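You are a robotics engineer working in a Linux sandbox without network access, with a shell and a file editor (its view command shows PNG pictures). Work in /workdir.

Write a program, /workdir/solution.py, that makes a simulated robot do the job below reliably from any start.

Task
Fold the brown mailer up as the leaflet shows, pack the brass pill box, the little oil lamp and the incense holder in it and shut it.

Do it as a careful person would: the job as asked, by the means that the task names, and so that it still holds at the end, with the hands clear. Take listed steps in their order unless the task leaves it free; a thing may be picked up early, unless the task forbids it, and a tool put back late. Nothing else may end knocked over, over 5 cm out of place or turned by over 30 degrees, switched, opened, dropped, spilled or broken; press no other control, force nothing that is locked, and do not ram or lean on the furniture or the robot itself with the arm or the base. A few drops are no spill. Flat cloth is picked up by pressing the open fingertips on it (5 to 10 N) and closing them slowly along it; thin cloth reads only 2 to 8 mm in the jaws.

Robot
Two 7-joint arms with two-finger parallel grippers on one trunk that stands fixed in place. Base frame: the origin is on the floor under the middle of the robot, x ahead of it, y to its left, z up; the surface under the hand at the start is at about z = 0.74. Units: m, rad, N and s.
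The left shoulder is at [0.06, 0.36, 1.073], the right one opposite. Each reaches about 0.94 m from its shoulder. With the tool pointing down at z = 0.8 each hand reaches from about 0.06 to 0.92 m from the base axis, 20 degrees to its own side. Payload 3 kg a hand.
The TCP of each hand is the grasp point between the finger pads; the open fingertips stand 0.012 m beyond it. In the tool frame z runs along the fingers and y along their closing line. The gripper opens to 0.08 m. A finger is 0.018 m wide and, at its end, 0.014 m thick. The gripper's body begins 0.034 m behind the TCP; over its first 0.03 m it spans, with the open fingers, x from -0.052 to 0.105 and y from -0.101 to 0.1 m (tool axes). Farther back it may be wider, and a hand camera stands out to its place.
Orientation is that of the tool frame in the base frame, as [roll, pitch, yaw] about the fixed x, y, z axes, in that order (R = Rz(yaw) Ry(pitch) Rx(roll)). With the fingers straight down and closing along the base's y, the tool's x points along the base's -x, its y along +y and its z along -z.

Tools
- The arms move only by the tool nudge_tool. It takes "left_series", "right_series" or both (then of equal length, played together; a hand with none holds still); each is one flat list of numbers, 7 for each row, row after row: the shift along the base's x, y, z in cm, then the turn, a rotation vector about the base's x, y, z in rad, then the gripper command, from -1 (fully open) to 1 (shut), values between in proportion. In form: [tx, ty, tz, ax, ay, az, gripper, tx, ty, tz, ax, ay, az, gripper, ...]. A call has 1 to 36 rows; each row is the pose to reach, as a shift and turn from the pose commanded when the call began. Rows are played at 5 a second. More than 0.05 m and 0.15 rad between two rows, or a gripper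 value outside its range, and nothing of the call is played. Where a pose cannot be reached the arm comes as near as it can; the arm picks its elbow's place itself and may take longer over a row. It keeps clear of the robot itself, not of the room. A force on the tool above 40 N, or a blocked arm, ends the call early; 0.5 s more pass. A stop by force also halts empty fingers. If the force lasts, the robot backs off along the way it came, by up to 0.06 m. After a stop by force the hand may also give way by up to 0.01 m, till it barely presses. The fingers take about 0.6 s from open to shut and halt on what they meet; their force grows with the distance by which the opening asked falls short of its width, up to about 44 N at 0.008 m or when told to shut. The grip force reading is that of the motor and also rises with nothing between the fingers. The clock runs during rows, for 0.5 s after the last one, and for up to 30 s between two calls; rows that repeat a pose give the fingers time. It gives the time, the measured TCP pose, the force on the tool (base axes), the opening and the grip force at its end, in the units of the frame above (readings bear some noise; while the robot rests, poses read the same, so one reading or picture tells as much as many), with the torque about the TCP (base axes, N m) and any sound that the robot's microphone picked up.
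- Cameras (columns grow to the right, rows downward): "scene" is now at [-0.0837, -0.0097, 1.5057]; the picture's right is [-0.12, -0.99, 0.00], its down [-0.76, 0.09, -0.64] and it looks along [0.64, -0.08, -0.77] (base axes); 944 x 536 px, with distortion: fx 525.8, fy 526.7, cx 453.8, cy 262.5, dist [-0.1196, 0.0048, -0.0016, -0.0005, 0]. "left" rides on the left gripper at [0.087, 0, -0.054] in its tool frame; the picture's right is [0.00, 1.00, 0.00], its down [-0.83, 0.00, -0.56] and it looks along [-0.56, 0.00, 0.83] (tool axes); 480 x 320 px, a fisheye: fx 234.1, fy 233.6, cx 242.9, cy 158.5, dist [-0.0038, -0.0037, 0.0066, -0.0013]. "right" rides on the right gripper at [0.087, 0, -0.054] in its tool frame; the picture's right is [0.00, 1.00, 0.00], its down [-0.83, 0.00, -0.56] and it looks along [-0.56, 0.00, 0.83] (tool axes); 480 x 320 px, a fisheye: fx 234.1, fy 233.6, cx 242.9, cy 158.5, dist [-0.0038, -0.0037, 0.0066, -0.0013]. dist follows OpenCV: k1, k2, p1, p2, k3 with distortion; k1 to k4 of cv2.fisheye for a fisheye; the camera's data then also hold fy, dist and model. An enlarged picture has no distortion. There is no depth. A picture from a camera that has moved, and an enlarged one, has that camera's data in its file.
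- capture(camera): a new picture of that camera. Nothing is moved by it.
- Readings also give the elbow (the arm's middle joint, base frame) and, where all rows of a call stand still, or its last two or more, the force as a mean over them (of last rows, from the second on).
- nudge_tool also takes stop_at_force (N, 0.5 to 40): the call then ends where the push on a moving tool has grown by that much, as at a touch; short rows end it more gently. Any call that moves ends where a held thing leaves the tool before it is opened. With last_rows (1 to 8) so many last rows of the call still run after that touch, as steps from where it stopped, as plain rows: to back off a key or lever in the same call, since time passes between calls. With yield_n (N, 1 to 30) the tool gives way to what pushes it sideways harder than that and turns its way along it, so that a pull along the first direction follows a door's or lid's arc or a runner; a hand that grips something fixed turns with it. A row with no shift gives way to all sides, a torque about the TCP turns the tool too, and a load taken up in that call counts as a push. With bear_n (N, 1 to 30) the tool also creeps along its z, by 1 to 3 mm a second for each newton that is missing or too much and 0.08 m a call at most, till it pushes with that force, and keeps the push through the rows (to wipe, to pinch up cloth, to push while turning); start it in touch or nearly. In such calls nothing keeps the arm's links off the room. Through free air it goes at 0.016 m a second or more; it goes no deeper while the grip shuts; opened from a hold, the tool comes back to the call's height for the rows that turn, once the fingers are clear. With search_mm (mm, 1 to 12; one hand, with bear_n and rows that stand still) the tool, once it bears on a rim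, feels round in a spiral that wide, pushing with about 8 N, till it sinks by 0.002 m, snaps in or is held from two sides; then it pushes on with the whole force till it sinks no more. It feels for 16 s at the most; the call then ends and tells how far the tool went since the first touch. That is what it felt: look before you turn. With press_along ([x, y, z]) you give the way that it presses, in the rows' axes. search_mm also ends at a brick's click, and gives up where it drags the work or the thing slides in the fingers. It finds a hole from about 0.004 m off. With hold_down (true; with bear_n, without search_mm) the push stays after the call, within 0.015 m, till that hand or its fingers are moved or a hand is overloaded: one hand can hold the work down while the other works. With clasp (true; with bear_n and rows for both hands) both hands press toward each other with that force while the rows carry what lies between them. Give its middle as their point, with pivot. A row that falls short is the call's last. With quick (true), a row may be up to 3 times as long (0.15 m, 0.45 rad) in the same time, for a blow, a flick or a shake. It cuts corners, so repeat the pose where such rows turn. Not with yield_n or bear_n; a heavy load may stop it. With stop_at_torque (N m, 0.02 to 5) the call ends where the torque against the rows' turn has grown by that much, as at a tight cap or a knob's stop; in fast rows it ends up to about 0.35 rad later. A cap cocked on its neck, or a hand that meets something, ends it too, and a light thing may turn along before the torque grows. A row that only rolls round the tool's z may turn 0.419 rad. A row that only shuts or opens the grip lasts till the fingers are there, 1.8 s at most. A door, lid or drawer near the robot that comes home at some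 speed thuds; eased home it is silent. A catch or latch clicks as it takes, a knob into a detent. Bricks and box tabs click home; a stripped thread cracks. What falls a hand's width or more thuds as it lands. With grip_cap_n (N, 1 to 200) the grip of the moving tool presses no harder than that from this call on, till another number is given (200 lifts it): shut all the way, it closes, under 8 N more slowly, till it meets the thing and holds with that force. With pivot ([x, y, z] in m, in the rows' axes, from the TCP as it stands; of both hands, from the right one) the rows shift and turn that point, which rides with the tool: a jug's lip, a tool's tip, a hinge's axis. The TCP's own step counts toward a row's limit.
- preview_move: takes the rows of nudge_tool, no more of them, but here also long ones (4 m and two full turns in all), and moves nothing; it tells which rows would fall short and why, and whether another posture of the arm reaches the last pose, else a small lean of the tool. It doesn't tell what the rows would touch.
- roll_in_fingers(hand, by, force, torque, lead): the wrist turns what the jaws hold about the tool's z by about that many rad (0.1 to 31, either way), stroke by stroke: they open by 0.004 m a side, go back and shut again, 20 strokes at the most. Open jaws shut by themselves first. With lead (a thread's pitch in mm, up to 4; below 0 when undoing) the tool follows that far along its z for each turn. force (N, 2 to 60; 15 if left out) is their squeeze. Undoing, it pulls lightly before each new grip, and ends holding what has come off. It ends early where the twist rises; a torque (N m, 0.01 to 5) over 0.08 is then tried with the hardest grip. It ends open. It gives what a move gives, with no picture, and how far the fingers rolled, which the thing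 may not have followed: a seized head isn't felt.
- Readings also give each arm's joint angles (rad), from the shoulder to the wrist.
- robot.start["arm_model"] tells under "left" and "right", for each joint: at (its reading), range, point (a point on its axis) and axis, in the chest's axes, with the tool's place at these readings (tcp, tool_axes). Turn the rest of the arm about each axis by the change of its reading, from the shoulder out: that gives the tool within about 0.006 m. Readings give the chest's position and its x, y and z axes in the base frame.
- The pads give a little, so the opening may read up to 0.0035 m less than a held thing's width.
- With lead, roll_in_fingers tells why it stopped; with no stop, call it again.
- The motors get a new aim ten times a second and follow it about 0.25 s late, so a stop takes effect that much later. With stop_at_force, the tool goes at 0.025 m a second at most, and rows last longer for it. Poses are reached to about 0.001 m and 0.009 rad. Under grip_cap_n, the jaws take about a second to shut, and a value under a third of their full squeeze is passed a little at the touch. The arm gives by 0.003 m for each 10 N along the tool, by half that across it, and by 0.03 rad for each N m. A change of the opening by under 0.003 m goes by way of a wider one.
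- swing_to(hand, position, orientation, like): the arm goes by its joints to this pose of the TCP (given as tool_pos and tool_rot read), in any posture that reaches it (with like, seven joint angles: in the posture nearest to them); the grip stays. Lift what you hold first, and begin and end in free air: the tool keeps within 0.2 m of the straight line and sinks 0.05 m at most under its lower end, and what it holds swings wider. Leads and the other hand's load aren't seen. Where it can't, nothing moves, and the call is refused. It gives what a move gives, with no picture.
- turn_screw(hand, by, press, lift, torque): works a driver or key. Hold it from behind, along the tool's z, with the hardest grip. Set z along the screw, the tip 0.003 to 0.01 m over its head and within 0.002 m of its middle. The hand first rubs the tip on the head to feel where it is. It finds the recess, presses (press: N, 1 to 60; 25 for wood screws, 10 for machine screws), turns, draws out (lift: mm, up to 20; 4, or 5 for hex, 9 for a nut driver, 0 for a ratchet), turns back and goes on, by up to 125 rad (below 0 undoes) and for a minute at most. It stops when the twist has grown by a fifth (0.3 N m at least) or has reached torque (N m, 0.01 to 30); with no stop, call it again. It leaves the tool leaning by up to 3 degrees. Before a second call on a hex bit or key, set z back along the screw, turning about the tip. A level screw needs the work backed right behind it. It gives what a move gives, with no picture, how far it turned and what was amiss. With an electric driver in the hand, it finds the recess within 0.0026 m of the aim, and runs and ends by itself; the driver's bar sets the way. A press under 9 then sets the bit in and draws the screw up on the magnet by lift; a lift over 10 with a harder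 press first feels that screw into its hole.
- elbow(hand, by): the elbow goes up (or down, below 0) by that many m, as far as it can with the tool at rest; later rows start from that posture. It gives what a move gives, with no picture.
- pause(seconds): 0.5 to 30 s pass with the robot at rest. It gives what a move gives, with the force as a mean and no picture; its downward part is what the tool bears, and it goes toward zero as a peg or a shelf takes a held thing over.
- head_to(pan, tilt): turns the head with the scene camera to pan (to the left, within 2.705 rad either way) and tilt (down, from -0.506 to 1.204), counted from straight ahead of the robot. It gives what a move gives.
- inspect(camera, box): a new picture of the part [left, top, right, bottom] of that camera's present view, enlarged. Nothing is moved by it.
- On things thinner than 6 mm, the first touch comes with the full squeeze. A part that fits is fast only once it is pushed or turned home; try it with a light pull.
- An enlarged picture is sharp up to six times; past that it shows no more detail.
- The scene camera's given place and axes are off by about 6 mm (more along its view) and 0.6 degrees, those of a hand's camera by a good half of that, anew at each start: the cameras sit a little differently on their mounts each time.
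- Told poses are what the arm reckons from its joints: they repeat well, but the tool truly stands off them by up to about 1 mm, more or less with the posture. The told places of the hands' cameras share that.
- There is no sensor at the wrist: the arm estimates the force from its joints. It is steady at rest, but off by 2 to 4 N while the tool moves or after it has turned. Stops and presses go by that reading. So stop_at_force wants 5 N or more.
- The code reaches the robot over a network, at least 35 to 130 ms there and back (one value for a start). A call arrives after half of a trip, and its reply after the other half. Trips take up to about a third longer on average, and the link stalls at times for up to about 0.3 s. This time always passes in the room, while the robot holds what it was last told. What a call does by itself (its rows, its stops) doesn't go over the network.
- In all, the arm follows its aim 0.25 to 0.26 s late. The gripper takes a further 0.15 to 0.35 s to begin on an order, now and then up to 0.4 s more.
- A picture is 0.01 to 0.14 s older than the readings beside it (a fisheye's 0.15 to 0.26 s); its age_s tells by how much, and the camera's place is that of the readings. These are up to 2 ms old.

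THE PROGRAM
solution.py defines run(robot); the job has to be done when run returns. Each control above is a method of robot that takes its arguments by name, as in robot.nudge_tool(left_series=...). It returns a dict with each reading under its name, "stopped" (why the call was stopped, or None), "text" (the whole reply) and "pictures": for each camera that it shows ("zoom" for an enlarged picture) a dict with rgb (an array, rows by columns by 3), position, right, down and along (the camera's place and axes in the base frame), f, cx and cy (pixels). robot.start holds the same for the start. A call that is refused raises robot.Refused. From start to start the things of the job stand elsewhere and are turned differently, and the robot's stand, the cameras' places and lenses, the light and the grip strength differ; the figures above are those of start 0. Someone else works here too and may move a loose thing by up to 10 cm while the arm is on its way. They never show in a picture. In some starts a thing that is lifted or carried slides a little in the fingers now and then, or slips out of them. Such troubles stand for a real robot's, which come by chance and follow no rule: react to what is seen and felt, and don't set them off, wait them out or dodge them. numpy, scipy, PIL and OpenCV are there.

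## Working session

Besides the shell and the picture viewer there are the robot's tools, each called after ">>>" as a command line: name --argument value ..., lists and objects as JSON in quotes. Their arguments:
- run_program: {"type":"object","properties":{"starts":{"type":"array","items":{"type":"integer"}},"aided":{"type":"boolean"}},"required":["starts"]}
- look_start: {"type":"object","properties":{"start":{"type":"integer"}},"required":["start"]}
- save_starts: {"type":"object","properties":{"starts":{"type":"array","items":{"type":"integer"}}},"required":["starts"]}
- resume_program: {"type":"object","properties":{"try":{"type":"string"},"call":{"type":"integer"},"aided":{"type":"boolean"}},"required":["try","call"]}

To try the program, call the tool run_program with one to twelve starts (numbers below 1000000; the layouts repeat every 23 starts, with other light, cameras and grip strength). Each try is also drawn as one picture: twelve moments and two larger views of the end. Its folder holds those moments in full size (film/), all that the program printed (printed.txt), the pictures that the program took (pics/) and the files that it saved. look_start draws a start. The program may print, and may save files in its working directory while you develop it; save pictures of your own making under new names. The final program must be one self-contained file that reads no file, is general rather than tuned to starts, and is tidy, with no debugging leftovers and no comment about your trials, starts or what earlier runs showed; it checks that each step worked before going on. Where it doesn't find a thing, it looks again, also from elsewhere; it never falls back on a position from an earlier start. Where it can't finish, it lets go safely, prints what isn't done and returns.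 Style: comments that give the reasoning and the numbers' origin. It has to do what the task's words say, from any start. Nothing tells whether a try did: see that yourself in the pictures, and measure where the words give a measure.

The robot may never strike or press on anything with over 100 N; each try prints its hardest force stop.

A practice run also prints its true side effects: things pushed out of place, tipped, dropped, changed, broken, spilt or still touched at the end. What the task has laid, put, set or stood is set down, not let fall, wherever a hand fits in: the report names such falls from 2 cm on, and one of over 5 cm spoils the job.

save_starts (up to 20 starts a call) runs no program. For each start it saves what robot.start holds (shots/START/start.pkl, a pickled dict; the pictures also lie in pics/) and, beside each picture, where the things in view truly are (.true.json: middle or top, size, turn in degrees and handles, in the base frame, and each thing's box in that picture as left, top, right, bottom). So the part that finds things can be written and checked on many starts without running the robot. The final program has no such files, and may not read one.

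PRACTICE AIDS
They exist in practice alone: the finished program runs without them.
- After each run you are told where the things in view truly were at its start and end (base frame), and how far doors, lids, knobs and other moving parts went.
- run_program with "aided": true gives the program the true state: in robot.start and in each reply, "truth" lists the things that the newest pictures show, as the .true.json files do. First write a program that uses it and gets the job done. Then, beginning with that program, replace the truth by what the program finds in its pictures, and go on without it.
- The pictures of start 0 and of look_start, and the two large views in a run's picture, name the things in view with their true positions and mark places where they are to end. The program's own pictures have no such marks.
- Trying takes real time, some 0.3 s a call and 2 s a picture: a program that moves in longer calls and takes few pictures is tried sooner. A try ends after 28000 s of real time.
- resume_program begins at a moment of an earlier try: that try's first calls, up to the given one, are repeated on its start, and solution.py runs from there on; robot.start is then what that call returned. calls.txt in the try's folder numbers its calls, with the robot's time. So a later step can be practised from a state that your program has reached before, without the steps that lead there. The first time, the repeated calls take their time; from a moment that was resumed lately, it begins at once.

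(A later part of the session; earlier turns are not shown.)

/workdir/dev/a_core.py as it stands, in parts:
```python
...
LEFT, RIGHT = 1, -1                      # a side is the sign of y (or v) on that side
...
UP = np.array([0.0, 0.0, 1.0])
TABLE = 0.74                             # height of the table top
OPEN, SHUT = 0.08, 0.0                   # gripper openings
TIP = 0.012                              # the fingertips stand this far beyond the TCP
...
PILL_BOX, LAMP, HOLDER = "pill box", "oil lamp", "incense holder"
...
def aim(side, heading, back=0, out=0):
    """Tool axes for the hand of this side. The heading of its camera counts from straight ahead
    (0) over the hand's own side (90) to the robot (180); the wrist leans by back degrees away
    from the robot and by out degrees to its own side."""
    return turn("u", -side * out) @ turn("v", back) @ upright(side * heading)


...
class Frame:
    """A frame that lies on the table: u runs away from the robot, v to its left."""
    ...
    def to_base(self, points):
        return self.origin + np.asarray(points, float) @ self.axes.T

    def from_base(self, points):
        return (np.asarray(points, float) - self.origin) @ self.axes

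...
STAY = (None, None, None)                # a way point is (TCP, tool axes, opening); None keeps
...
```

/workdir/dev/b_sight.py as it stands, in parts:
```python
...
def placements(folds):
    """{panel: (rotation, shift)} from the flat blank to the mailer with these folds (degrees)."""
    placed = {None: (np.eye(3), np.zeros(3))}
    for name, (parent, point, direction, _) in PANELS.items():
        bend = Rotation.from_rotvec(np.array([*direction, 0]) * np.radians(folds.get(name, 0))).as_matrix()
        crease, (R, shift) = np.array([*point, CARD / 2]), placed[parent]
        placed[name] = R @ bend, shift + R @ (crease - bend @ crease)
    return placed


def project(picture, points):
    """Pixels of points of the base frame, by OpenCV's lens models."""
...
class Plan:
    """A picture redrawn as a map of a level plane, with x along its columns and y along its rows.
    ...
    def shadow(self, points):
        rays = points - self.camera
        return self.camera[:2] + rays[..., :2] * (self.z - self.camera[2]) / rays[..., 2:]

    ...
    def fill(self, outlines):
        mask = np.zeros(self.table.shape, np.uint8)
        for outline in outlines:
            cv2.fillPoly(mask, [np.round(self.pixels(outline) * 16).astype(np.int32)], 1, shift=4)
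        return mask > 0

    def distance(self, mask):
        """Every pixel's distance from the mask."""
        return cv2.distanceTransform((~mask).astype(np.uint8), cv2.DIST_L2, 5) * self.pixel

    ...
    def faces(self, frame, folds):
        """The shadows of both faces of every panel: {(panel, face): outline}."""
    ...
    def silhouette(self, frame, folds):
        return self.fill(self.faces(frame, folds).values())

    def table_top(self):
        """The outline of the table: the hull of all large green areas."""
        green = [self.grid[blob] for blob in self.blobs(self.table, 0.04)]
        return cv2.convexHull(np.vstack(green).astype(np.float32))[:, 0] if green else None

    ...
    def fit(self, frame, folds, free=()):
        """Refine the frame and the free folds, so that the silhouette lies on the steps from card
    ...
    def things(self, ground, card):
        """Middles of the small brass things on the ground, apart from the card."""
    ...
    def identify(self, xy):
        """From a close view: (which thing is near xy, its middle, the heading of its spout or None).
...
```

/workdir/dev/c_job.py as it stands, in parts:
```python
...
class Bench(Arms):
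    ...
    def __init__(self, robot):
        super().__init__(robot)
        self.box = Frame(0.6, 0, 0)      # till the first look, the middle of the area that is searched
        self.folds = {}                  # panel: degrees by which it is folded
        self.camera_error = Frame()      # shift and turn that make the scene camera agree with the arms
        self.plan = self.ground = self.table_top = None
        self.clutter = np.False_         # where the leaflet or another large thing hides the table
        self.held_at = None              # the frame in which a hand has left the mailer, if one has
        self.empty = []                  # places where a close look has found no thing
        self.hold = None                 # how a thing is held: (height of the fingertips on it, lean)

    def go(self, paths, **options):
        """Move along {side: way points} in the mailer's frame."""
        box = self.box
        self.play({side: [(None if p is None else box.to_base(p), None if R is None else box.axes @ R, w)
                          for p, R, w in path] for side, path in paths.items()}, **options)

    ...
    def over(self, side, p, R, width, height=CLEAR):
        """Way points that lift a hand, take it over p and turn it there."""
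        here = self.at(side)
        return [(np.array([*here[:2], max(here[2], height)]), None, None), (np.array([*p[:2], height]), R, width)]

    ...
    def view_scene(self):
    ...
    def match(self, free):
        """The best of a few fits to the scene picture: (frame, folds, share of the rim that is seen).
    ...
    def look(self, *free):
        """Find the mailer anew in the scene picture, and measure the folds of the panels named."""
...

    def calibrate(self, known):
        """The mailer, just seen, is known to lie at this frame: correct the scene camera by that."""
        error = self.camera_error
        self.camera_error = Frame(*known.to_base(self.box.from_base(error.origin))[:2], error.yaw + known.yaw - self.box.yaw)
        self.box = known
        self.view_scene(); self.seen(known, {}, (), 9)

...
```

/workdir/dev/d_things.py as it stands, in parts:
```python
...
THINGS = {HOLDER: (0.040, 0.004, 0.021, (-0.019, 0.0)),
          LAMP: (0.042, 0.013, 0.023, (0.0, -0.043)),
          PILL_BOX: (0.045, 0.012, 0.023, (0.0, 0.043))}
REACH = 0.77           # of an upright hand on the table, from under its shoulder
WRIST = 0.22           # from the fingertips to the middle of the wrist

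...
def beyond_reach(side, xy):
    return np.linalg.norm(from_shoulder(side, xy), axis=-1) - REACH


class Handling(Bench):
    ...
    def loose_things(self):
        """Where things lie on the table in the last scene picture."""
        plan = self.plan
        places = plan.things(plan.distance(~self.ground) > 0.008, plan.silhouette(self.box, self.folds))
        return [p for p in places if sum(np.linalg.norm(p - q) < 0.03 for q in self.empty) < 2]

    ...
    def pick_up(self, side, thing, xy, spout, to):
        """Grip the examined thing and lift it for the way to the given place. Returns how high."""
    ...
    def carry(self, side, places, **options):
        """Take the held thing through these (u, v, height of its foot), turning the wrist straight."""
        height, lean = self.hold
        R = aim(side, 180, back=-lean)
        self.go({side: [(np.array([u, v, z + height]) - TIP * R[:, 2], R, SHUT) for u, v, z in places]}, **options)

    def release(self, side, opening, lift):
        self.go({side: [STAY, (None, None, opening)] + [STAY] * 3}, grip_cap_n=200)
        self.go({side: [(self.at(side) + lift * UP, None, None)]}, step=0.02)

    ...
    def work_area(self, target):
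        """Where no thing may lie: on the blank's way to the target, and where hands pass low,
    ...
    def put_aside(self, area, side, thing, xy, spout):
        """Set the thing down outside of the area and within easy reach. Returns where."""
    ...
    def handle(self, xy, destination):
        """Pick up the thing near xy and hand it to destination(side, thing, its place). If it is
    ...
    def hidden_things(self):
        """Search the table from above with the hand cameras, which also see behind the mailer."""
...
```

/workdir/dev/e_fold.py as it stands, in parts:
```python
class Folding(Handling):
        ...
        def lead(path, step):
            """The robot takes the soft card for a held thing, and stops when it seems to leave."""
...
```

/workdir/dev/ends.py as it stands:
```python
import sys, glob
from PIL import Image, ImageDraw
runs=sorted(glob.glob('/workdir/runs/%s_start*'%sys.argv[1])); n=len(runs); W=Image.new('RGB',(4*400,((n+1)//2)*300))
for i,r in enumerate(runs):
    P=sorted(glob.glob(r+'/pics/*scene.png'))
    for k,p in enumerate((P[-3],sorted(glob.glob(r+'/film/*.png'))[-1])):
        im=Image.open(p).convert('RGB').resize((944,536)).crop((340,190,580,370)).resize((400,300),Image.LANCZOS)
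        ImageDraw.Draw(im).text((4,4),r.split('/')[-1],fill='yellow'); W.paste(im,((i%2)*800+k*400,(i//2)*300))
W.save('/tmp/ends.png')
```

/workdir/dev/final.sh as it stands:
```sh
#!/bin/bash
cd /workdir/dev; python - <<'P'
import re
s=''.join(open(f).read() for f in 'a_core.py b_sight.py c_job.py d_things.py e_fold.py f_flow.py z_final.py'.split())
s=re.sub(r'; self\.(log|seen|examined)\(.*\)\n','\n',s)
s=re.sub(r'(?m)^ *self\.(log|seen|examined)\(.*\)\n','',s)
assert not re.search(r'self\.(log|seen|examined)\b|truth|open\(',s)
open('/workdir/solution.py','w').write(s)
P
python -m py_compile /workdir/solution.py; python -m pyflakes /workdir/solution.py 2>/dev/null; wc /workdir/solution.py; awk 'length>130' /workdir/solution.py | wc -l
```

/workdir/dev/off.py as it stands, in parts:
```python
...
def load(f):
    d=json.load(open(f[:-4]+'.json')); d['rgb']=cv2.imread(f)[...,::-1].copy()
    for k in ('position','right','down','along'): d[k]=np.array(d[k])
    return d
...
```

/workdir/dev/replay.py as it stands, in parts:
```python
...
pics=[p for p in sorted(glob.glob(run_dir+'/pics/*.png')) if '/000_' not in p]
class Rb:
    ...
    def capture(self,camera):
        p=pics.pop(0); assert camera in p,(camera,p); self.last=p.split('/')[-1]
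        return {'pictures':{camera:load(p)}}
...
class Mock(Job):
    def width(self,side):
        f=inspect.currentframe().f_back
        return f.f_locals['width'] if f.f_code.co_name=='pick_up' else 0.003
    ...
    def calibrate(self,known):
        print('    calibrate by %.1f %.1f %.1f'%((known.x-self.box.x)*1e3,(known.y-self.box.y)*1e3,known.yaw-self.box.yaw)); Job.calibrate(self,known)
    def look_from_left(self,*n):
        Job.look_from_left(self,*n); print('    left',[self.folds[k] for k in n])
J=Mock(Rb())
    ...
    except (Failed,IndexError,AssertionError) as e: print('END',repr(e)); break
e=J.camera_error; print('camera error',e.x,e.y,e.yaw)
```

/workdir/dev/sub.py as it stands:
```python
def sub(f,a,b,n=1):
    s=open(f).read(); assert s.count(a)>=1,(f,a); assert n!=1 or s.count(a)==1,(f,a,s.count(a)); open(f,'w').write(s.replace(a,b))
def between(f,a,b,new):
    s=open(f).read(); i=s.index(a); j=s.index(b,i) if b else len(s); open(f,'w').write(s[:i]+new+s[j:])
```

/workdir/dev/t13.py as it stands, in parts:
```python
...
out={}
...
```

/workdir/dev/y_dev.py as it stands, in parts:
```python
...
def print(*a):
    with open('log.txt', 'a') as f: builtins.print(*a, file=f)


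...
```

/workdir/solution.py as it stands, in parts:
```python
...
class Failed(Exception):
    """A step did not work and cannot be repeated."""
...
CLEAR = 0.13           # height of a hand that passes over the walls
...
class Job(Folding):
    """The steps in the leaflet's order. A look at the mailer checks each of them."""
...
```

```bash
cd /workdir; python dev/ends.py 066 2>&1 | tail -1; python dev/replay.py runs/066_start84; python dev/replay.py runs/066_start94 | tail -22; ls runs/066_start94/pics/*.png | xargs -n1 basename | tail -26 | tr '\n' ' '
```

```text
== lining up the blank
003_scene.png 0.5031 0.0469 7.8 share 0.45
005_scene.png 0.5018 0.0470 7.7 share 0.46
007_scene.png 0.5041 0.0468 7.9 share 0.50
END Failed('the mailer is not to be seen in the shape that it should have')
camera error 0.0 0.0 0.0
194_scene.png 0.4890 0.0025 1.1 share 0.96 right side wall=88 right wall top=100 right inner wall=90 back wall=92
== the left wall
208_scene.png 0.4887 0.0013 1.5 share 0.98 left side wall=49 back wall=85
    calibrate by 0.3 0.0 -0.3
228_scene.png 0.4868 0.0005 -0.2 share 0.99 left side wall=87 left wall top=102 left inner wall=87 back wall=91
== packing
234_scene.png 0.4864 0.0006 -0.3 share 1.00 lid=2
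248_scene.png 0.4864 0.0004 -0.3 share 1.00 lid=2
265_scene.png 0.4854 -0.0064 0.1 share 1.00 lid=0
271_scene.png 0.4854 -0.0064 0.2 share 0.99 lid=0
277_scene.png 0.4854 -0.0069 0.3 share 0.99 lid=0
293_scene.png 0.4848 -0.0046 0.0 share 0.99 lid=0
== the wings
304_scene.png 0.4845 -0.0050 -0.2 share 1.00 left wing=94 lid=-1
315_scene.png 0.4853 -0.0051 -0.2 share 1.00 right wing=92 lid=-0
== the flap
322_scene.png 0.4905 -0.0047 -0.3 share 0.96 flap=50 lid=-0
== shutting the lid
345_scene.png 0.4902 -0.0038 0.3 share 1.00 lid=78
    left [90]
349_scene.png 0.4906 -0.0046 -0.1 share 0.97
camera error 0.010068710877565057 -0.007628961589824625 0.13753994601585617
209_scene.png 228_scene.png 230_right.png 232_right.png 234_scene.png 236_right.png 238_right.png 248_scene.png 250_right.png 252_right.png 265_scene.png 267_right.png 269_right.png 271_scene.png 273_right.png 275_right.png 277_scene.png 279_left.png 281_left.png 293_scene.png 304_scene.png 315_scene.png 322_scene.png 345_scene.png 347_left.png 349_scene.png 
```

View /tmp/ends.png

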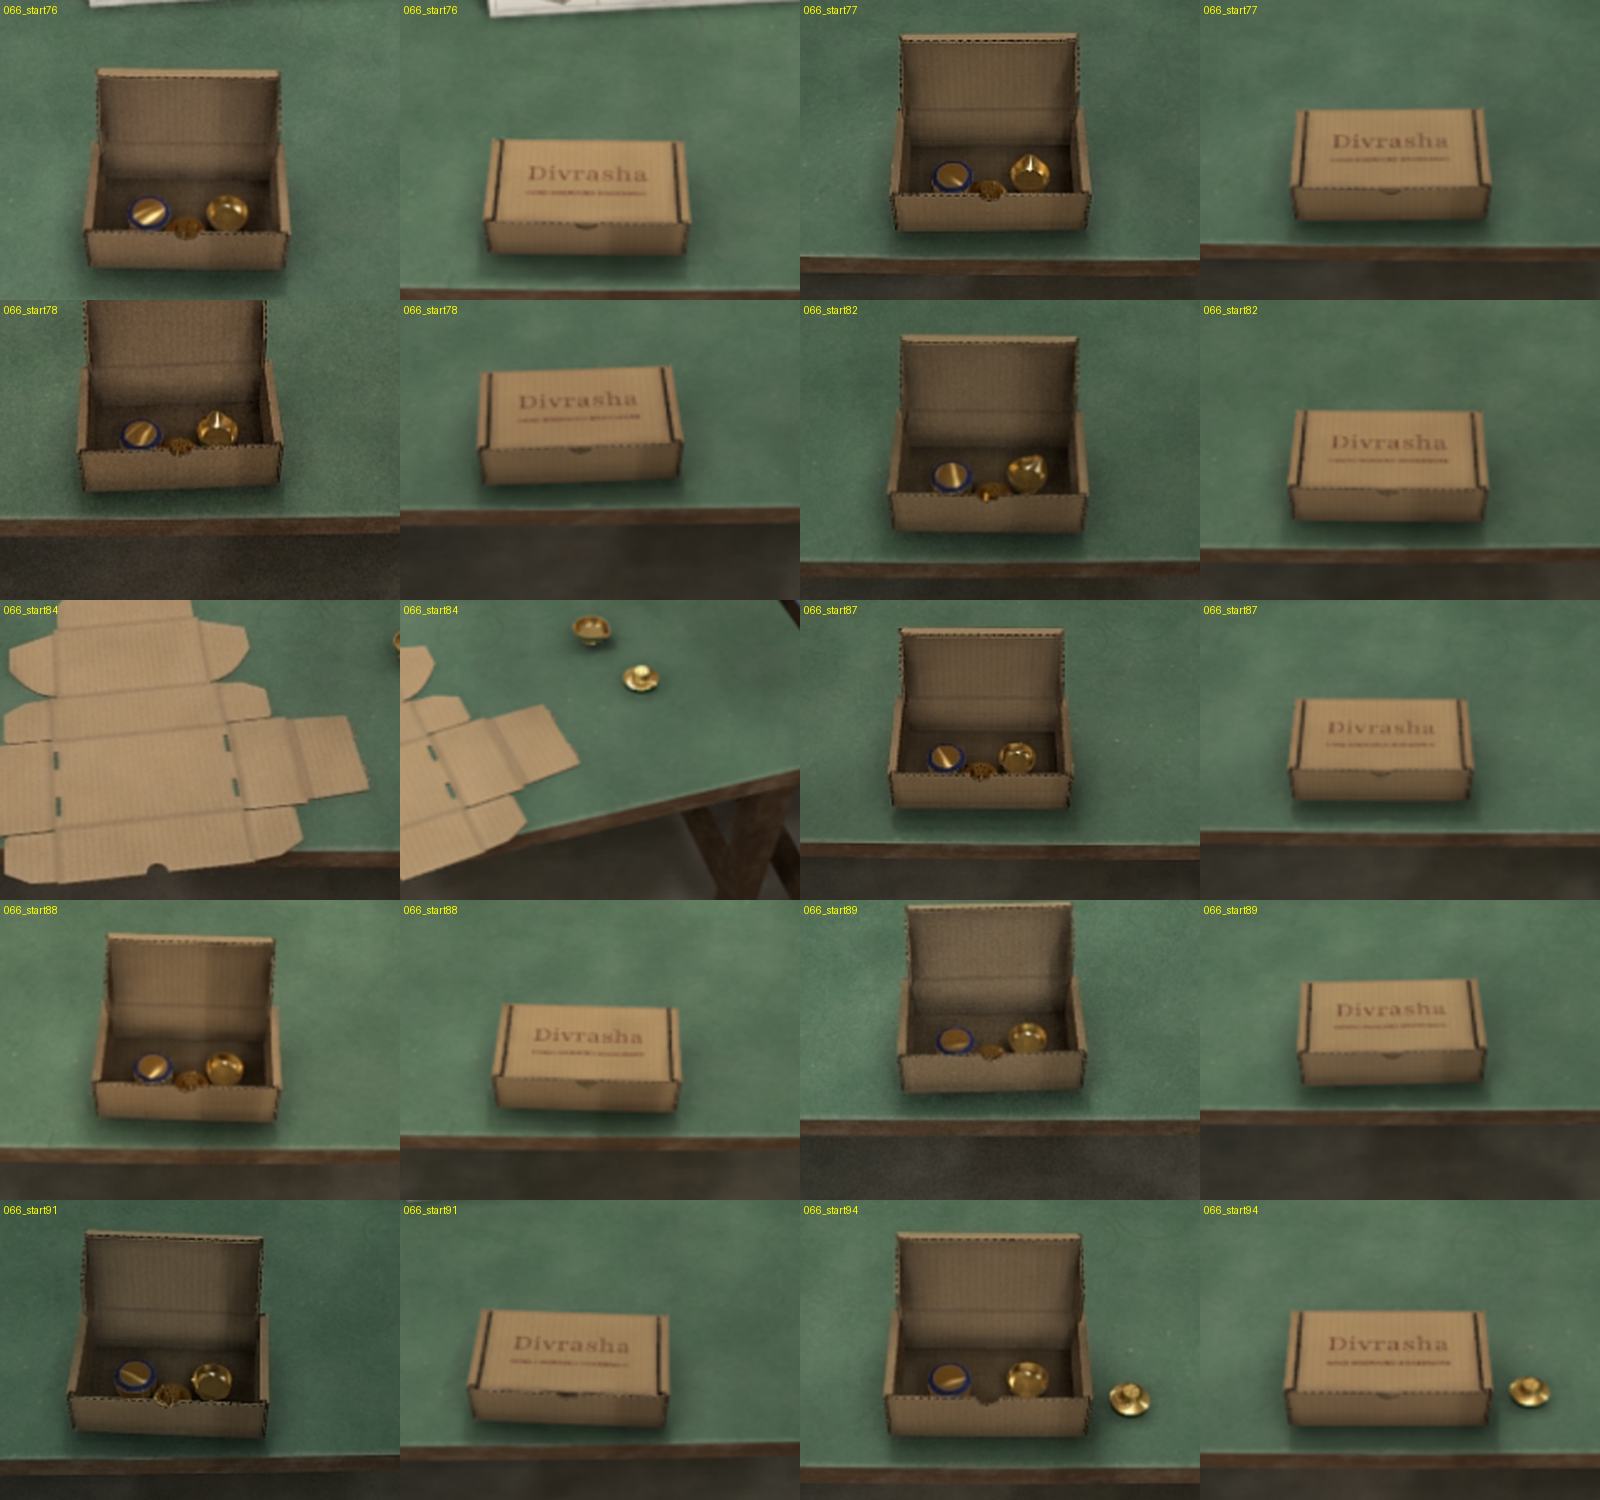

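```bash
cd /workdir/dev && cat > t18.py <<'P'
exec(open('/workdir/dev/off.py').read())
d='/workdir/runs/066_start94/pics/'; ims=[]
box=Frame(0.4854,-0.0064,0.1); folds={**{h+" "+n:90 for h in("left","right") for n in("front ear","back ear","side wall","wall top","inner wall")},"front wall":90,"back wall":90}
for n in ('267','269','273','275'):
    pic=load(d+n+'_right.png'); xy=np.array([0.475,-0.149])
    plan=Plan(pic,xy-0.14,xy+0.14,0.001,0.015)
    card=plan.distance(plan.silhouette(box,folds))<0.008
    near=plan.things(np.ones_like(card),card); print(n,near,near and plan.identify(min(near,key=lambda p:np.linalg.norm(p-xy))))
    b=cv2.cvtColor((plan.brown*255).astype(np.uint8),cv2.COLOR_GRAY2BGR); cv2.drawContours(b,cv2.findContours(card.astype(np.uint8),cv2.RETR_LIST,cv2.CHAIN_APPROX_NONE)[0],-1,(0,0,255),1)
    ims.append(np.vstack([cv2.resize(pic['rgb'][...,::-1],(400,267)),cv2.resize(b,(400,400))]))
cv2.imwrite('/tmp/v94.png',np.hstack(ims))
for r,n in (('066_start84','003'),('066_start76','003'),('061_start81','003'),('061_start83','003')):
    pic=load('/workdir/runs/%s/pics/%s_scene.png'%(r,n)); plan=Plan(pic,(0.2,-0.85),(1.25,0.85),0.002)
    pixels=project(pic,np.dstack([plan.grid,np.full(plan.grid.shape[:2],plan.z)])); rgb=cv2.remap(pic['rgb'].astype(np.float32),pixels,None,cv2.INTER_LINEAR)
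    R,G,B=np.moveaxis(rgb,-1,0); lead=np.minimum(G-R,G-B)/(R+G+B+20); g=plan.fill([plan.table_top()])
    card=g&(lead<-0.02); print(r,'table',np.median(rgb[g&plan.table],0),np.median(lead[g&plan.table]).round(3),'card',np.median(rgb[card],0),np.median(lead[card]).round(3),np.median(plan.brown[card]).round(2))
P
python t18.py
```

```text
267 [array([ 0.47123249, -0.14731152])] ('incense holder', array([ 0.47275899, -0.14843198]), None)
269 [] []
273 [array([ 0.47144385, -0.14772892])] ('incense holder', array([ 0.47297846, -0.14886208]), None)
275 [] []
066_start84 table [76.001465 96.       75.785645] 0.074 card [163.78125 136.40625 102.69922] -0.067 0.94
066_start76 table [ 80.30469 102.5      81.37109] 0.074 card [166.76953 140.70703 105.75195] -0.062 0.91
061_start81 table [71.7168  92.46875 71.06641] 0.081 card [149.07129 125.3125   91.21875] -0.063 0.96
061_start83 table [ 81.0918  104.00781  80.82422] 0.079 card [166.87793 140.84619 103.33789] -0.062 0.94
```

View /tmp/v94.png

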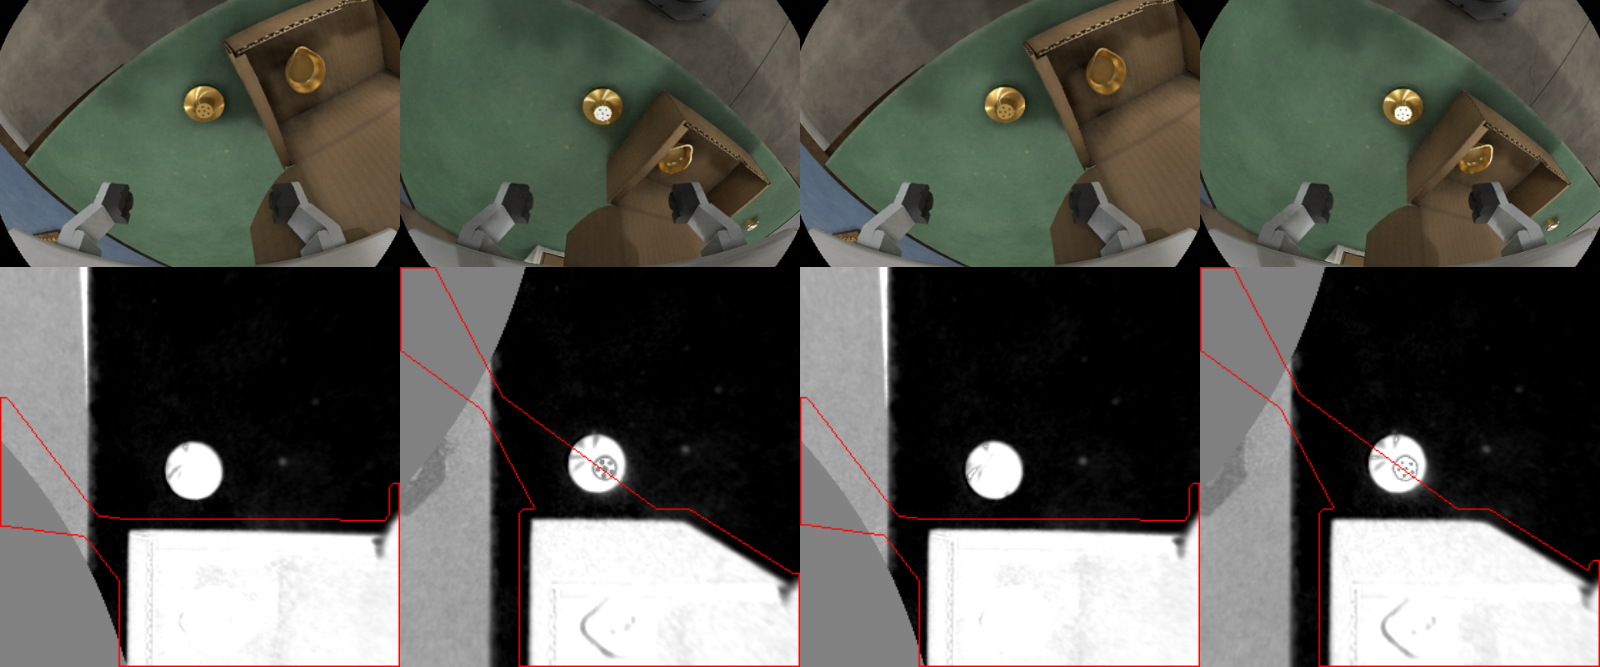

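```bash
cd /workdir/dev; cat > t19.py <<'P'
exec(open('/workdir/dev/off.py').read())
pic=load('/workdir/runs/066_start84/pics/003_scene.png'); plan=Plan(pic,(0.3,-0.25),(0.85,0.35),0.002)
f,_,s=plan.fit(Frame(0.5031,0.0469,7.8),{}); print(s)
b=cv2.resize(cv2.cvtColor((plan.brown*255).astype(np.uint8),cv2.COLOR_GRAY2BGR),None,fx=3,fy=3)
for (n,z),o in plan.faces(f,{}).items():
    if z: cv2.polylines(b,[np.round((plan.pixels(o)+0.5)*3).astype(np.int32)],True,(0,0,255),1)
cv2.imwrite('/tmp/v84.png',b)
P
python t19.py; grep -h "the force on" -r ../runs/066_start8[79]/printed.txt | cut -c1-60; for r in 87 89; do echo; ls ../runs/066_start$r/pics/*.png | xargs -n1 basename | sed 's/.png//' | tr '\n' ' '; done
```

```text
0.4549276462093667
trying again: stopped in row 2 (right hand): the force on th
trying again: stopped in row 7 (left hand): the force on the
trying again: stopped in row 8 (right hand): the force on th

000_left 000_right 000_scene 003_scene 005_right 008_right 022_scene 024_right 027_right 039_scene 041_left 050_scene 051_scene 053_left 062_scene 063_scene 080_scene 094_scene 119_scene 150_scene 151_scene 153_left 168_scene 169_scene 189_scene 203_scene 204_scene 223_scene 225_right 227_right 234_scene 236_right 238_right 251_scene 253_right 255_right 268_scene 270_left 272_left 284_scene 295_scene 306_scene 313_scene 336_scene 338_left 340_scene 
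000_left 000_right 000_scene 003_scene 006_right 015_scene 016_scene 018_left 027_scene 028_scene 046_scene 075_scene 110_scene 111_scene 113_left 128_scene 129_scene 151_scene 165_scene 166_scene 187_scene 189_right 191_right 193_scene 195_right 197_right 205_scene 207_right 209_right 222_scene 224_right 226_right 239_scene 241_left 243_left 256_scene 267_scene 278_scene 285_scene 308_scene 310_left 312_scene 
```

View /tmp/v84.png

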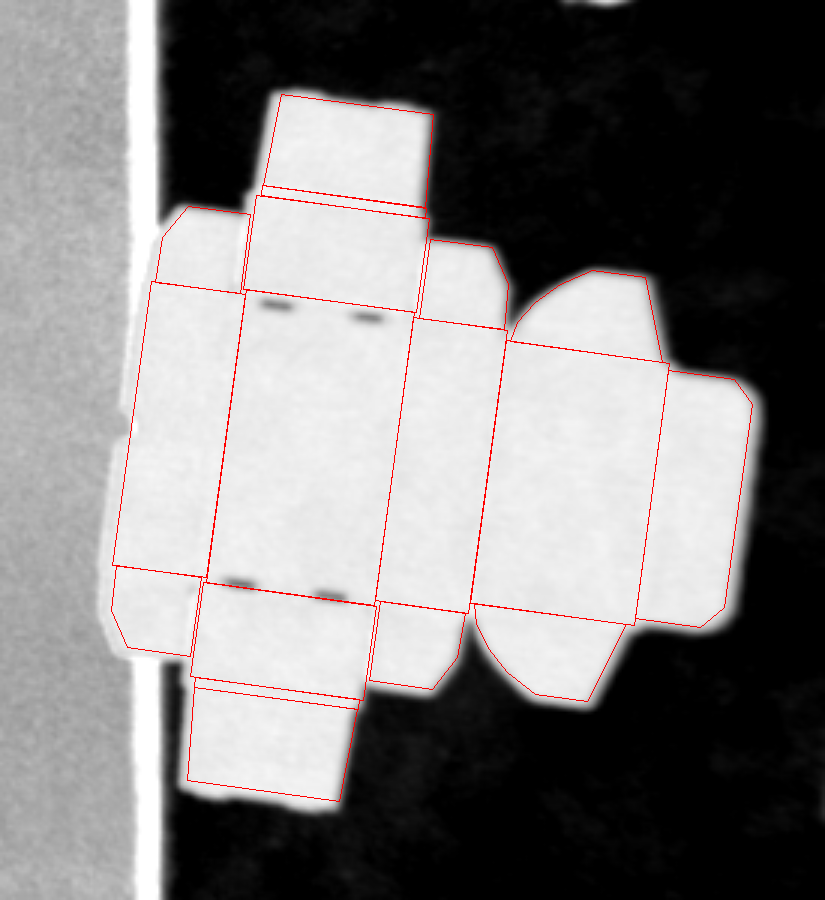

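```bash
cd /workdir && cp -r dev dev_bak_1035 && cd dev && grep -n "def view_scene" -B1 -A12 c_job.py; grep -n "def look(self" -A22 c_job.py; grep -n "def pack" -A36 d_things.py; grep -n "def handle" -A18 d_things.py;  for r in 87 89; do echo; awk '{printf "%s:%s%s ", $1, $2, ($4=="nudge_tool"?"":substr($4,1,1))}' ../runs/066_start$r/calls.txt | cut -c1-1100; done
```

```text
64-
65:    def view_scene(self):
66-        picture = dict(self.robot.capture(camera="scene")["pictures"]["scene"])
67-        picture["position"] = self.camera_error.to_base(picture["position"] - TABLE * UP)
68-        for axis in ("right", "down", "along"):
69-            picture[axis] = self.camera_error.axes @ picture[axis]
70-        self.plan = Plan(picture, (0.2, -0.85), (1.25, 0.85), 0.002)
71-        self.table_top = self.plan.table_top()
72-        self.ground = self.plan.fill([self.table_top])
73-
74-    def view_hand(self, side, centre, reach, pixel, height=0.0):
75-        picture = self.robot.capture(camera=HAND[side])["pictures"][HAND[side]]
76-        return Plan(picture, centre[:2] - reach, centre[:2] + reach, pixel, height)
77-
89:    def look(self, *free):
90-        """Find the mailer anew in the scene picture, and measure the folds of the panels named."""
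91-        self.stand_back(LEFT, RIGHT)
92-        for pan in (0.0, 0.3, -0.3):
93-            if not np.allclose(self.reading["head pan, tilt"], (pan, 0.86), atol=0.01):
94-                self.reading = self.robot.head_to(pan=pan, tilt=0.86)
95-            self.view_scene()
96-            box, folds, share = self.match(free)
97-            self.seen(box, folds, free, share)
98-            if share > 0.5:
99-                break
100-        else:
101-            raise Failed("the mailer is not to be seen in the shape that it should have")
102-        self.box, self.folds = box, folds
103-        if not folds:                    # the leaflet's drawings look like card, and the raised lid is seen against them
104-            self.clutter = self.plan.clutter(self.ground, self.plan.silhouette(box, folds))
105-        held, self.held_at = self.held_at, None
106-        if held and box.near(held, 0.008, 2):           # a pinched wall is free only along itself
107-            self.calibrate(Frame(held.x, box.y, held.yaw))
108-
109-    def look_from_left(self, *names):
110-        """Measure folds that the scene camera sees only against other card."""
111-        R = aim(LEFT, 90, out=30)
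175:    def pack(self):
176-        """The holder goes in first, since the fingers that bring the others pass over its base."""
177-        packed, known = set(), []
178-
179-        def put_in(side, thing, xy, spout):
180-            packed.discard(thing)
181-            if beyond_reach(side, xy) > -0.008:      # near the robot a leaning wrist would wind up
182-                return self.put_aside(self.work_area(self.box), side, thing, xy, spout)
183-            known.append((thing, xy))
184-            if thing != HOLDER and HOLDER not in packed and len(known) < 6:     # but it doesn't wait for ever
185-                return
186-            _, height, lowest, (u, v) = THINGS[thing]
187-            beside = (-0.01, side * 0.29)
188-            lift = self.pick_up(side, thing, xy, spout, self.box.to_base([*beside, 0])[:2])
189-            # A thing may slip, so it stays low until it has to pass over the wall.
190-            self.carry(side, [(*beside, lift), (-0.01, side * 0.22, 0.02), (-0.01, side * 0.17, 0.04),
191-                              (-0.01, side * 0.15, 0.078)], step=0.025)
192-            packed.add(thing)            # from here on, what slips falls into the box or is seen again
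193-            self.carry(side, [(-0.01, v, 0.078), (u, v, 0.04)], step=0.025)
194-            self.carry(side, [(u, v, lowest - height)], step=0.008); self.log('down')
195-            self.release(side, self.width(side) + 0.007, 0.07)
196-            self.go({side: [(np.array([-0.025, way, CLEAR]), None, None) for way in (v, side * 0.28)]})
197-        for _ in range(12):
198-            loose = self.loose_things() or (len(packed) < len(THINGS) and self.hidden_things())
199-            if not loose:
200-                break
201-            later = [xy for thing, xy in known if thing != HOLDER and HOLDER not in packed]
202-            waiting = [p for p in loose if all(np.linalg.norm(p - xy) > 0.03 for xy in later)]
203-            self.handle(min(waiting or loose, key=lambda p: p[1]), put_in)
204-            self.look("lid")
205-        if loose or len(packed) < len(THINGS):
206-            raise Failed("not all things are found and packed")
136:    def handle(self, xy, destination):
137-        """Pick up the thing near xy and hand it to destination(side, thing, its place). If it is
138-        gone or slips, the hand withdraws; the next look shows where it is."""
139-        side = LEFT if xy[1] > 0 else RIGHT
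140-        try:
141-            found = self.examine(side, xy)
142-            if found:
143-                destination(side, *found)
144-            else:
145-                self.empty.append(xy)
146-        except Stopped as why:
147-            print("trying again:", why)
148-            with suppress(Stopped):
149-                self.release(side, self.width(side) + 0.007, 0.06)
150-
151-    def make_room(self, target):
152-        """Put aside the things that lie where the folding needs room."""
153-        parked = []                      # the hands know these places better than the scene camera sees them
154-        for _ in range(10):

1:2.5 2:3.8h 3:3.9c 4:8.1 5:8.2c 6:11.1 7:11.1c 8:13.7 9:15.4 10:18.5 11:20.1 12:22.1 13:23.1 14:24.3 15:26.7 16:27.9 17:30.0 18:30.1c 19:34.4 20:34.5c 21:37.4 22:37.4c 23:39.1 24:40.8 25:44.0 26:45.7 27:47.9 28:48.9 29:50.9 30:52.1 31:55.8 32:55.9c 33:60.4 34:60.5c 35:62.3 36:63.7 37:66.3 38:71.5 39:72.9 40:76.2 41:76.3c 42:76.6c 43:80.2 44:80.3c 45:82.1 46:83.5 47:85.9 48:89.1 49:90.5 50:93.8 51:93.9c 52:94.2c 53:100.8 54:107.6 55:109.4 56:110.2 57:118.0 58:125.8 59:126.8 60:129.8 61:131.0 62:134.2 63:138.7 64:138.8c 65:144.8 66:149.9 67:152.5 68:153.9 69:155.7 70:157.6 71:159.6 72:161.1 73:162.7 74:168.1 75:168.2c 76:174.2 77:178.8 78:181.1 79:182.5 80:184.3 81:186.3 82:188.2 83:193.0 84:194.8 85:202.2 86:205.4 87:206.6 88:211.6 89:213.8 90:221.6 91:226.6 92:231.1 93:232.3 94:238.2 95:238.2c 96:243.4 97:245.8 98:246.6 99:250.1 100:257.9 101:262.3 102:264.5 103:270.5 104:278.4 105:281.9 106:284.5 107:288.6 108:295.6 109:298.1 110:298.8 111:302.6 112:310.4 113:314.8 114:317.0 115:323.0 116:330.9 117:334.6 118:337.3 119:341.1 120:346.3 121:346.4c 122:346.9c 123:352.4 124:352.5c 125:3

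1:2.9 2:4.0h 3:4.0c 4:9.2 5:9.2c 6:11.0 7:12.3 8:14.7 9:17.8 10:19.2 11:22.5 12:22.5c 13:22.9c 14:26.7 15:26.7c 16:28.5 17:29.9 18:32.4 19:35.6 20:36.9 21:40.2 22:40.3c 23:40.6c 24:46.8 25:53.6 26:55.3 27:56.1 28:63.9 29:71.6 30:72.6 31:75.5 32:76.7 33:79.8 34:84.0 35:84.0c 36:90.1 37:94.7 38:97.0 39:98.3 40:100.1 41:102.0 42:104.0 43:108.8 44:110.6 45:118.0 46:121.1 47:122.3 48:127.2 49:129.4 50:137.2 51:142.1 52:147.3 53:148.5 54:155.1 55:155.1c 56:160.8 57:163.2 58:164.0 59:167.7 60:175.5 61:179.8 62:182.0 63:187.9 64:195.7 65:199.3 66:201.8 67:205.4 68:212.9 69:215.2 70:215.9 71:219.7 72:227.5 73:231.8 74:234.0 75:239.9 76:247.7 77:251.3 78:253.8 79:257.7 80:262.9 81:266.1s 82:266.2c 83:266.8c 84:272.4 85:272.4c 86:275.5 87:277.9 88:278.6 89:284.0 90:285.1 91:286.7 92:288.2 93:296.0 94:297.4 95:299.5 96:303.0 97:307.9 98:308.0c 99:308.4c 100:313.1 101:315.4 102:316.2 103:319.3 104:322.4 105:325.0 106:328.5 107:332.1 108:335.9 109:339.2 110:343.0 111:347.1 112:348.9 113:350.0 114:352.4 115:354.5 116:358.3 117:361.9s 118:361.9c 119:367.2 120:369.6 121:370.3 122:375.7 123:376.6 124:
```

```bash
cd /workdir/dev && python - <<'P'
from sub import sub, between
sub('b_sight.py','''        rays = points - self.camera
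        return self.camera[:2] + rays[..., :2] * (self.z - self.camera[2]) / rays[..., 2:]''',
'''        """Where these points lie on the map; what is higher than the camera lies far out."""
        rays = points - self.camera
        return self.camera[:2] + rays[..., :2] * (self.z - self.camera[2]) / np.minimum(rays[..., 2:], -0.01)''')
sub('b_sight.py','''to the mailer with these folds (degrees)."""
    placed = {None: (np.eye(3), np.zeros(3))}''','''to the mailer with these folds (degrees).
    A "size" among the folds enlarges the whole by that many percent."""
    placed = {None: (np.eye(3) * (1 + folds.get("size", 0) / 100), np.zeros(3))}''')
sub('c_job.py','''        self.plan = self.ground = self.table_top = None
''','''        self.camera_rise = None          # by how much the scene camera is higher than it is said to be
        self.picture = self.plan = self.ground = self.table_top = None
''')
between('c_job.py','    def view_scene(self):','        for axis in ("right"','''    def draw_plan(self):
        """Map the table from the last scene picture, with the camera's place corrected."""
        picture = dict(self.picture)
        picture["position"] = self.camera_error.to_base(picture["position"] + ((self.camera_rise or 0) - TABLE) * UP)
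''')
sub('c_job.py','''            self.view_scene()
            box, folds, share''','''            self.picture = self.robot.capture(camera="scene")["pictures"]["scene"]
            self.draw_plan()
            if self.camera_rise is None:
                self.gauge_camera()
            box, folds, share''')
sub('c_job.py','''        self.box = known
        self.view_scene()''','''        self.box = known
        self.draw_plan()''')
sub('c_job.py','''    def calibrate(self, known):''','''    def gauge_camera(self):
        """The size at which the flat blank appears tells how high the scene camera really is."""
        _, folds, share = self.plan.fit(self.match(())[0], {}, ["size"])
        if share > 0.5:
            self.camera_rise = -(self.plan.camera[2] - TABLE) * folds["size"] / (100 + folds["size"])
            self.draw_plan()

    def calibrate(self, known):''')
between('d_things.py','    def pack(self):','        def put_in','''    def draw_clear(self, xy):
        """Beside a wall there is no room for the hand's body. A hand that leans outward, with its
        body along the wall, comes in from the side and slides the thing away."""
        side = LEFT if xy[1] > self.box.y else RIGHT
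        R = aim(side, 90, out=18)
        p = self.box.from_base([*xy, TABLE + 0.006]) - TIP * R[:, 2]
        outside = p + [0, side * 0.05, 0]
        with suppress(Stopped):          # the next look shows how far it has come
            self.go({side: self.over(side, outside, R, OPEN) + [(outside + 0.03 * UP, R, OPEN)]})
            self.go({side: [(outside, R, OPEN), (p, R, OPEN), (p, R, SHUT)] + [STAY] * 6}, step=0.01, grip_cap_n=15)
            if self.width(side) < 0.01:
                self.empty.append(xy)
            self.go({side: [(np.array([p[0], side * (BESIDE + 0.03), p[2]]), R, SHUT)]}, step=0.01)
        with suppress(Stopped):
            self.release(side, OPEN, 0.06)

    def pack(self):
        """The holder goes in first, since the fingers that bring the others pass over its base."""
        packed, known = set(), []
        unsure = set()                   # things that slipped near the box count as in it only if they are nowhere else

''')
between('d_things.py','            # A thing may slip, so','            self.release(side, self.width(side) + 0.007, 0.07)','''            packed.add(thing)
            unsure.add(thing)
            # A thing may slip, so it stays low until it has to pass over the wall.
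            self.carry(side, [(*beside, lift), (-0.01, side * 0.22, 0.02), (-0.01, side * 0.17, 0.04),
                              (-0.01, side * 0.145, 0.078), (-0.01, v, 0.078), (u, v, 0.04)], step=0.025)
            self.carry(side, [(u, v, lowest - height)], step=0.008); self.log('down')
            if abs(self.width(side) - THINGS[thing][0]) < 0.008:
                unsure.discard(thing)
''')
between('d_things.py','        for _ in range(12):\n            loose','            self.look("lid")','''        for _ in range(16):
            if unsure:
                self.empty.clear()
            loose = self.loose_things() or (len(packed - unsure) < len(THINGS) and self.hidden_things())
            if not loose:
                break
            later = [xy for thing, xy in known if thing != HOLDER and HOLDER not in packed - unsure]
            waiting = [p for p in loose if all(np.linalg.norm(p - xy) > 0.03 for xy in later)]
            xy = min(waiting or loose, key=lambda p: abs(p[1]) if abs(p[1]) < BESIDE else 1 + p[1])
            if abs(self.box.from_base([*xy, 0])[1]) < BESIDE:
                self.draw_clear(xy)
            else:
                self.handle(xy, put_in)
''')
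sub('d_things.py','WRIST = 0.22 ','BESIDE = 0.22          # nearer to the box\'s middle, an upright hand\'s body would meet the wall\nWRIST = 0.22 ')
P
sed -n '/def pack/,$p' d_things.py
```

```text
    def pack(self):
        """The holder goes in first, since the fingers that bring the others pass over its base."""
        packed, known = set(), []
        unsure = set()                   # things that slipped near the box count as in it only if they are nowhere else

        def put_in(side, thing, xy, spout):
            packed.discard(thing)
            if beyond_reach(side, xy) > -0.008:      # near the robot a leaning wrist would wind up
                return self.put_aside(self.work_area(self.box), side, thing, xy, spout)
            known.append((thing, xy))
            if thing != HOLDER and HOLDER not in packed and len(known) < 6:     # but it doesn't wait for ever
                return
            _, height, lowest, (u, v) = THINGS[thing]
            beside = (-0.01, side * 0.29)
            lift = self.pick_up(side, thing, xy, spout, self.box.to_base([*beside, 0])[:2])
            packed.add(thing)
            unsure.add(thing)
            # A thing may slip, so it stays low until it has to pass over the wall.
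            self.carry(side, [(*beside, lift), (-0.01, side * 0.22, 0.02), (-0.01, side * 0.17, 0.04),
                              (-0.01, side * 0.145, 0.078), (-0.01, v, 0.078), (u, v, 0.04)], step=0.025)
            self.carry(side, [(u, v, lowest - height)], step=0.008); self.log('down')
            if abs(self.width(side) - THINGS[thing][0]) < 0.008:
                unsure.discard(thing)
            self.release(side, self.width(side) + 0.007, 0.07)
            self.go({side: [(np.array([-0.025, way, CLEAR]), None, None) for way in (v, side * 0.28)]})
        for _ in range(16):
            if unsure:
                self.empty.clear()
            loose = self.loose_things() or (len(packed - unsure) < len(THINGS) and self.hidden_things())
            if not loose:
                break
            later = [xy for thing, xy in known if thing != HOLDER and HOLDER not in packed - unsure]
            waiting = [p for p in loose if all(np.linalg.norm(p - xy) > 0.03 for xy in later)]
            xy = min(waiting or loose, key=lambda p: abs(p[1]) if abs(p[1]) < BESIDE else 1 + p[1])
            if abs(self.box.from_base([*xy, 0])[1]) < BESIDE:
                self.draw_clear(xy)
            else:
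                self.handle(xy, put_in)
            self.look("lid")
        if loose or len(packed) < len(THINGS):
            raise Failed("not all things are found and packed")
```

```bash
cd /workdir/dev && python - <<'P'
from sub import sub, between
between('d_things.py','    def pack(self):',None,'''    def pack(self):
        """The holder goes in first, since the fingers that bring the others pass over its base."""
        known = []                       # (thing, where it was examined)
        packed = {}                      # thing: True once it is set down inside, False if it slipped near the box

        def put_in(side, thing, xy, spout):
            packed.pop(thing, None)
            if beyond_reach(side, xy) > -0.008:      # near the robot a leaning wrist would wind up
                return self.put_aside(self.work_area(self.box), side, thing, xy, spout)
            known.append((thing, xy))
            if thing != HOLDER and not packed.get(HOLDER) and len(known) < 7:     # but it doesn't wait for ever
                return
            width, height, lowest, (u, v) = THINGS[thing]
            beside = (-0.01, side * 0.29)
            lift = self.pick_up(side, thing, xy, spout, self.box.to_base([*beside, 0])[:2])
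            # A thing may slip, so it stays low until it has to pass over the wall.
            self.carry(side, [(*beside, lift), (-0.01, side * 0.22, 0.02), (-0.01, side * 0.17, 0.035)], step=0.025)
            packed[thing] = False
            self.carry(side, [(-0.01, side * 0.145, 0.078), (-0.01, v, 0.078), (u, v, 0.04)], step=0.025)
            self.carry(side, [(u, v, lowest - height)], step=0.008); self.log('down')
            packed[thing] = abs(self.width(side) - width) < 0.008
            self.release(side, self.width(side) + 0.007, 0.07)
            self.go({side: [(np.array([-0.025, way, CLEAR]), None, None) for way in (v, side * 0.28)]})
        for _ in range(16):
            if not all(packed.values()):             # what slipped has fallen into the box only if it is nowhere else
                self.empty.clear()
            loose = self.loose_things() or (sum(packed.values()) < len(THINGS) and self.hidden_things())
            if not loose:
                break
            by_wall = [p for p in loose if abs(self.box.from_base([*p, 0])[1]) < BESIDE]
            later = [xy for thing, xy in known if thing != HOLDER and not packed.get(HOLDER)]
            first = [p for p in loose if all(np.linalg.norm(p - xy) > 0.03 for xy in later)]
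            if by_wall:
                self.draw_clear(by_wall[0])
            else:
                self.handle(min(first or loose, key=lambda p: (p[1] > 0, abs(p[1]))), put_in)
            self.look("lid")
        if loose or len(packed) < len(THINGS):
            raise Failed("not all things are found and packed")
''')
sub('d_things.py','side * (BESIDE + 0.03)','side * (BESIDE + 0.05)')
sub('replay.py',"Job.calibrate(self,known)","Job.calibrate(self,known)\n        if hasattr(self,'draw_plan') and 'draw_plan' not in open(run_dir+'/solution.py').read(): pics.pop(0)")
sub('replay.py',"print('camera error',e.x,e.y,e.yaw)","print('camera error',e.x,e.y,e.yaw,getattr(J,'camera_rise',None)); print('walls',J.box.to_base([[0,0.095,0],[0,-0.095,0]])[:,:2].round(4).tolist())")
P
tail -3 d_things.py; head -c 200 e_fold.py; cd ..; bash dev/final.sh; cat > dev/t20.py <<'P'
exec(open('/workdir/dev/off.py').read())
for r in sorted(glob.glob('/workdir/runs/06[016]_start*')):
    p=sorted(glob.glob(r+'/pics/00[2-5]_scene.png'))[0]
    j=Job.__new__(Job); j.box=Frame(0.6,0,0); j.folds={}; j.camera_error=Frame(); j.camera_rise=None; j.clutter=np.False_; j.picture=load(p); j.draw_plan()
    b0,_,s0=j.match(()); j.gauge_camera(); b1,_,s1=j.match(())
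    print(r[-11:],'%.2f -> %.2f'%(s0,s1),'rise %.1f'%((j.camera_rise or np.nan)*1e3),'%.3f %.3f -> %.3f %.3f'%(b0.x,b0.y,b1.x,b1.y))
P
python dev/t20.py
```

```text
            self.look("lid")
        if loose or len(packed) < len(THINGS):
            raise Failed("not all things are found and packed")


class Folding(Handling):
    """The moves that fold the mailer. Creases spring back to three fifths of their largest fold,
    so each is folded well beyond where it is to stay."""

    def work_pla 1272  9165 71280 /workdir/solution.py
0
060_start46 0.95 -> 0.97 rise 8.7 0.568 -0.061 -> 0.575 -0.062
060_start51 0.85 -> 0.88 rise 7.3 0.569 -0.007 -> 0.575 -0.007
060_start53 0.89 -> 0.89 rise -1.7 0.471 -0.101 -> 0.470 -0.100
060_start56 0.96 -> 0.98 rise -4.6 0.487 0.049 -> 0.483 0.049
060_start57 0.93 -> 0.92 rise -0.9 0.551 0.102 -> 0.550 0.102
060_start60 0.66 -> 0.79 rise 13.2 0.543 -0.082 -> 0.554 -0.084
060_start63 0.78 -> 0.78 rise -3.9 0.450 0.051 -> 0.447 0.051
060_start67 0.93 -> 0.94 rise -4.2 0.604 -0.050 -> 0.600 -0.050
061_start70 0.87 -> 0.87 rise 8.6 0.524 -0.118 -> 0.532 -0.119
061_start71 0.98 -> 0.98 rise -6.3 0.570 0.054 -> 0.564 0.053
061_start72 0.81 -> 0.78 rise -0.3 0.568 -0.123 -> 0.567 -0.123
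061_start73 0.97 -> 0.96 rise 4.8 0.560 0.023 -> 0.564 0.023
061_start75 0.94 -> 0.95 rise -4.7 0.557 -0.180 -> 0.553 -0.179
061_start81 0.73 -> 0.91 rise -12.7 0.576 -0.114 -> 0.565 -0.112
061_start83 0.76 -> 0.84 rise -7.9 0.548 -0.086 -> 0.541 -0.086
061_start85 0.79 -> 0.84 rise -3.5 0.561 -0.057 -> 0.558 -0.057
066_start76 0.79 -> 0.90 rise 7.6 0.460 -0.105 -> 0.465 -0.106
066_start77 0.86 -> 0.89 rise -3.3 0.512 -0.045 -> 0.509 -0.045
066_start78 0.91 -> 0.94 rise -4.2 0.576 0.021 -> 0.572 0.021
066_start82 0.95 -> 0.97 rise 6.5 0.517 -0.147 -> 0.522 -0.148
066_start84 0.45 -> 0.78 rise -19.1 0.503 0.047 -> 0.487 0.048
066_start87 0.97 -> 0.97 rise 3.3 0.553 -0.011 -> 0.556 -0.011
066_start88 0.90 -> 0.89 rise 2.1 0.536 -0.176 -> 0.537 -0.177
066_start89 0.85 -> 0.83 rise 5.0 0.550 0.005 -> 0.555 0.005
066_start91 0.77 -> 0.77 rise 1.9 0.505 -0.045 -> 0.506 -0.045
066_start94 0.95 -> 0.98 rise -3.1 0.549 0.058 -> 0.547 0.057
```

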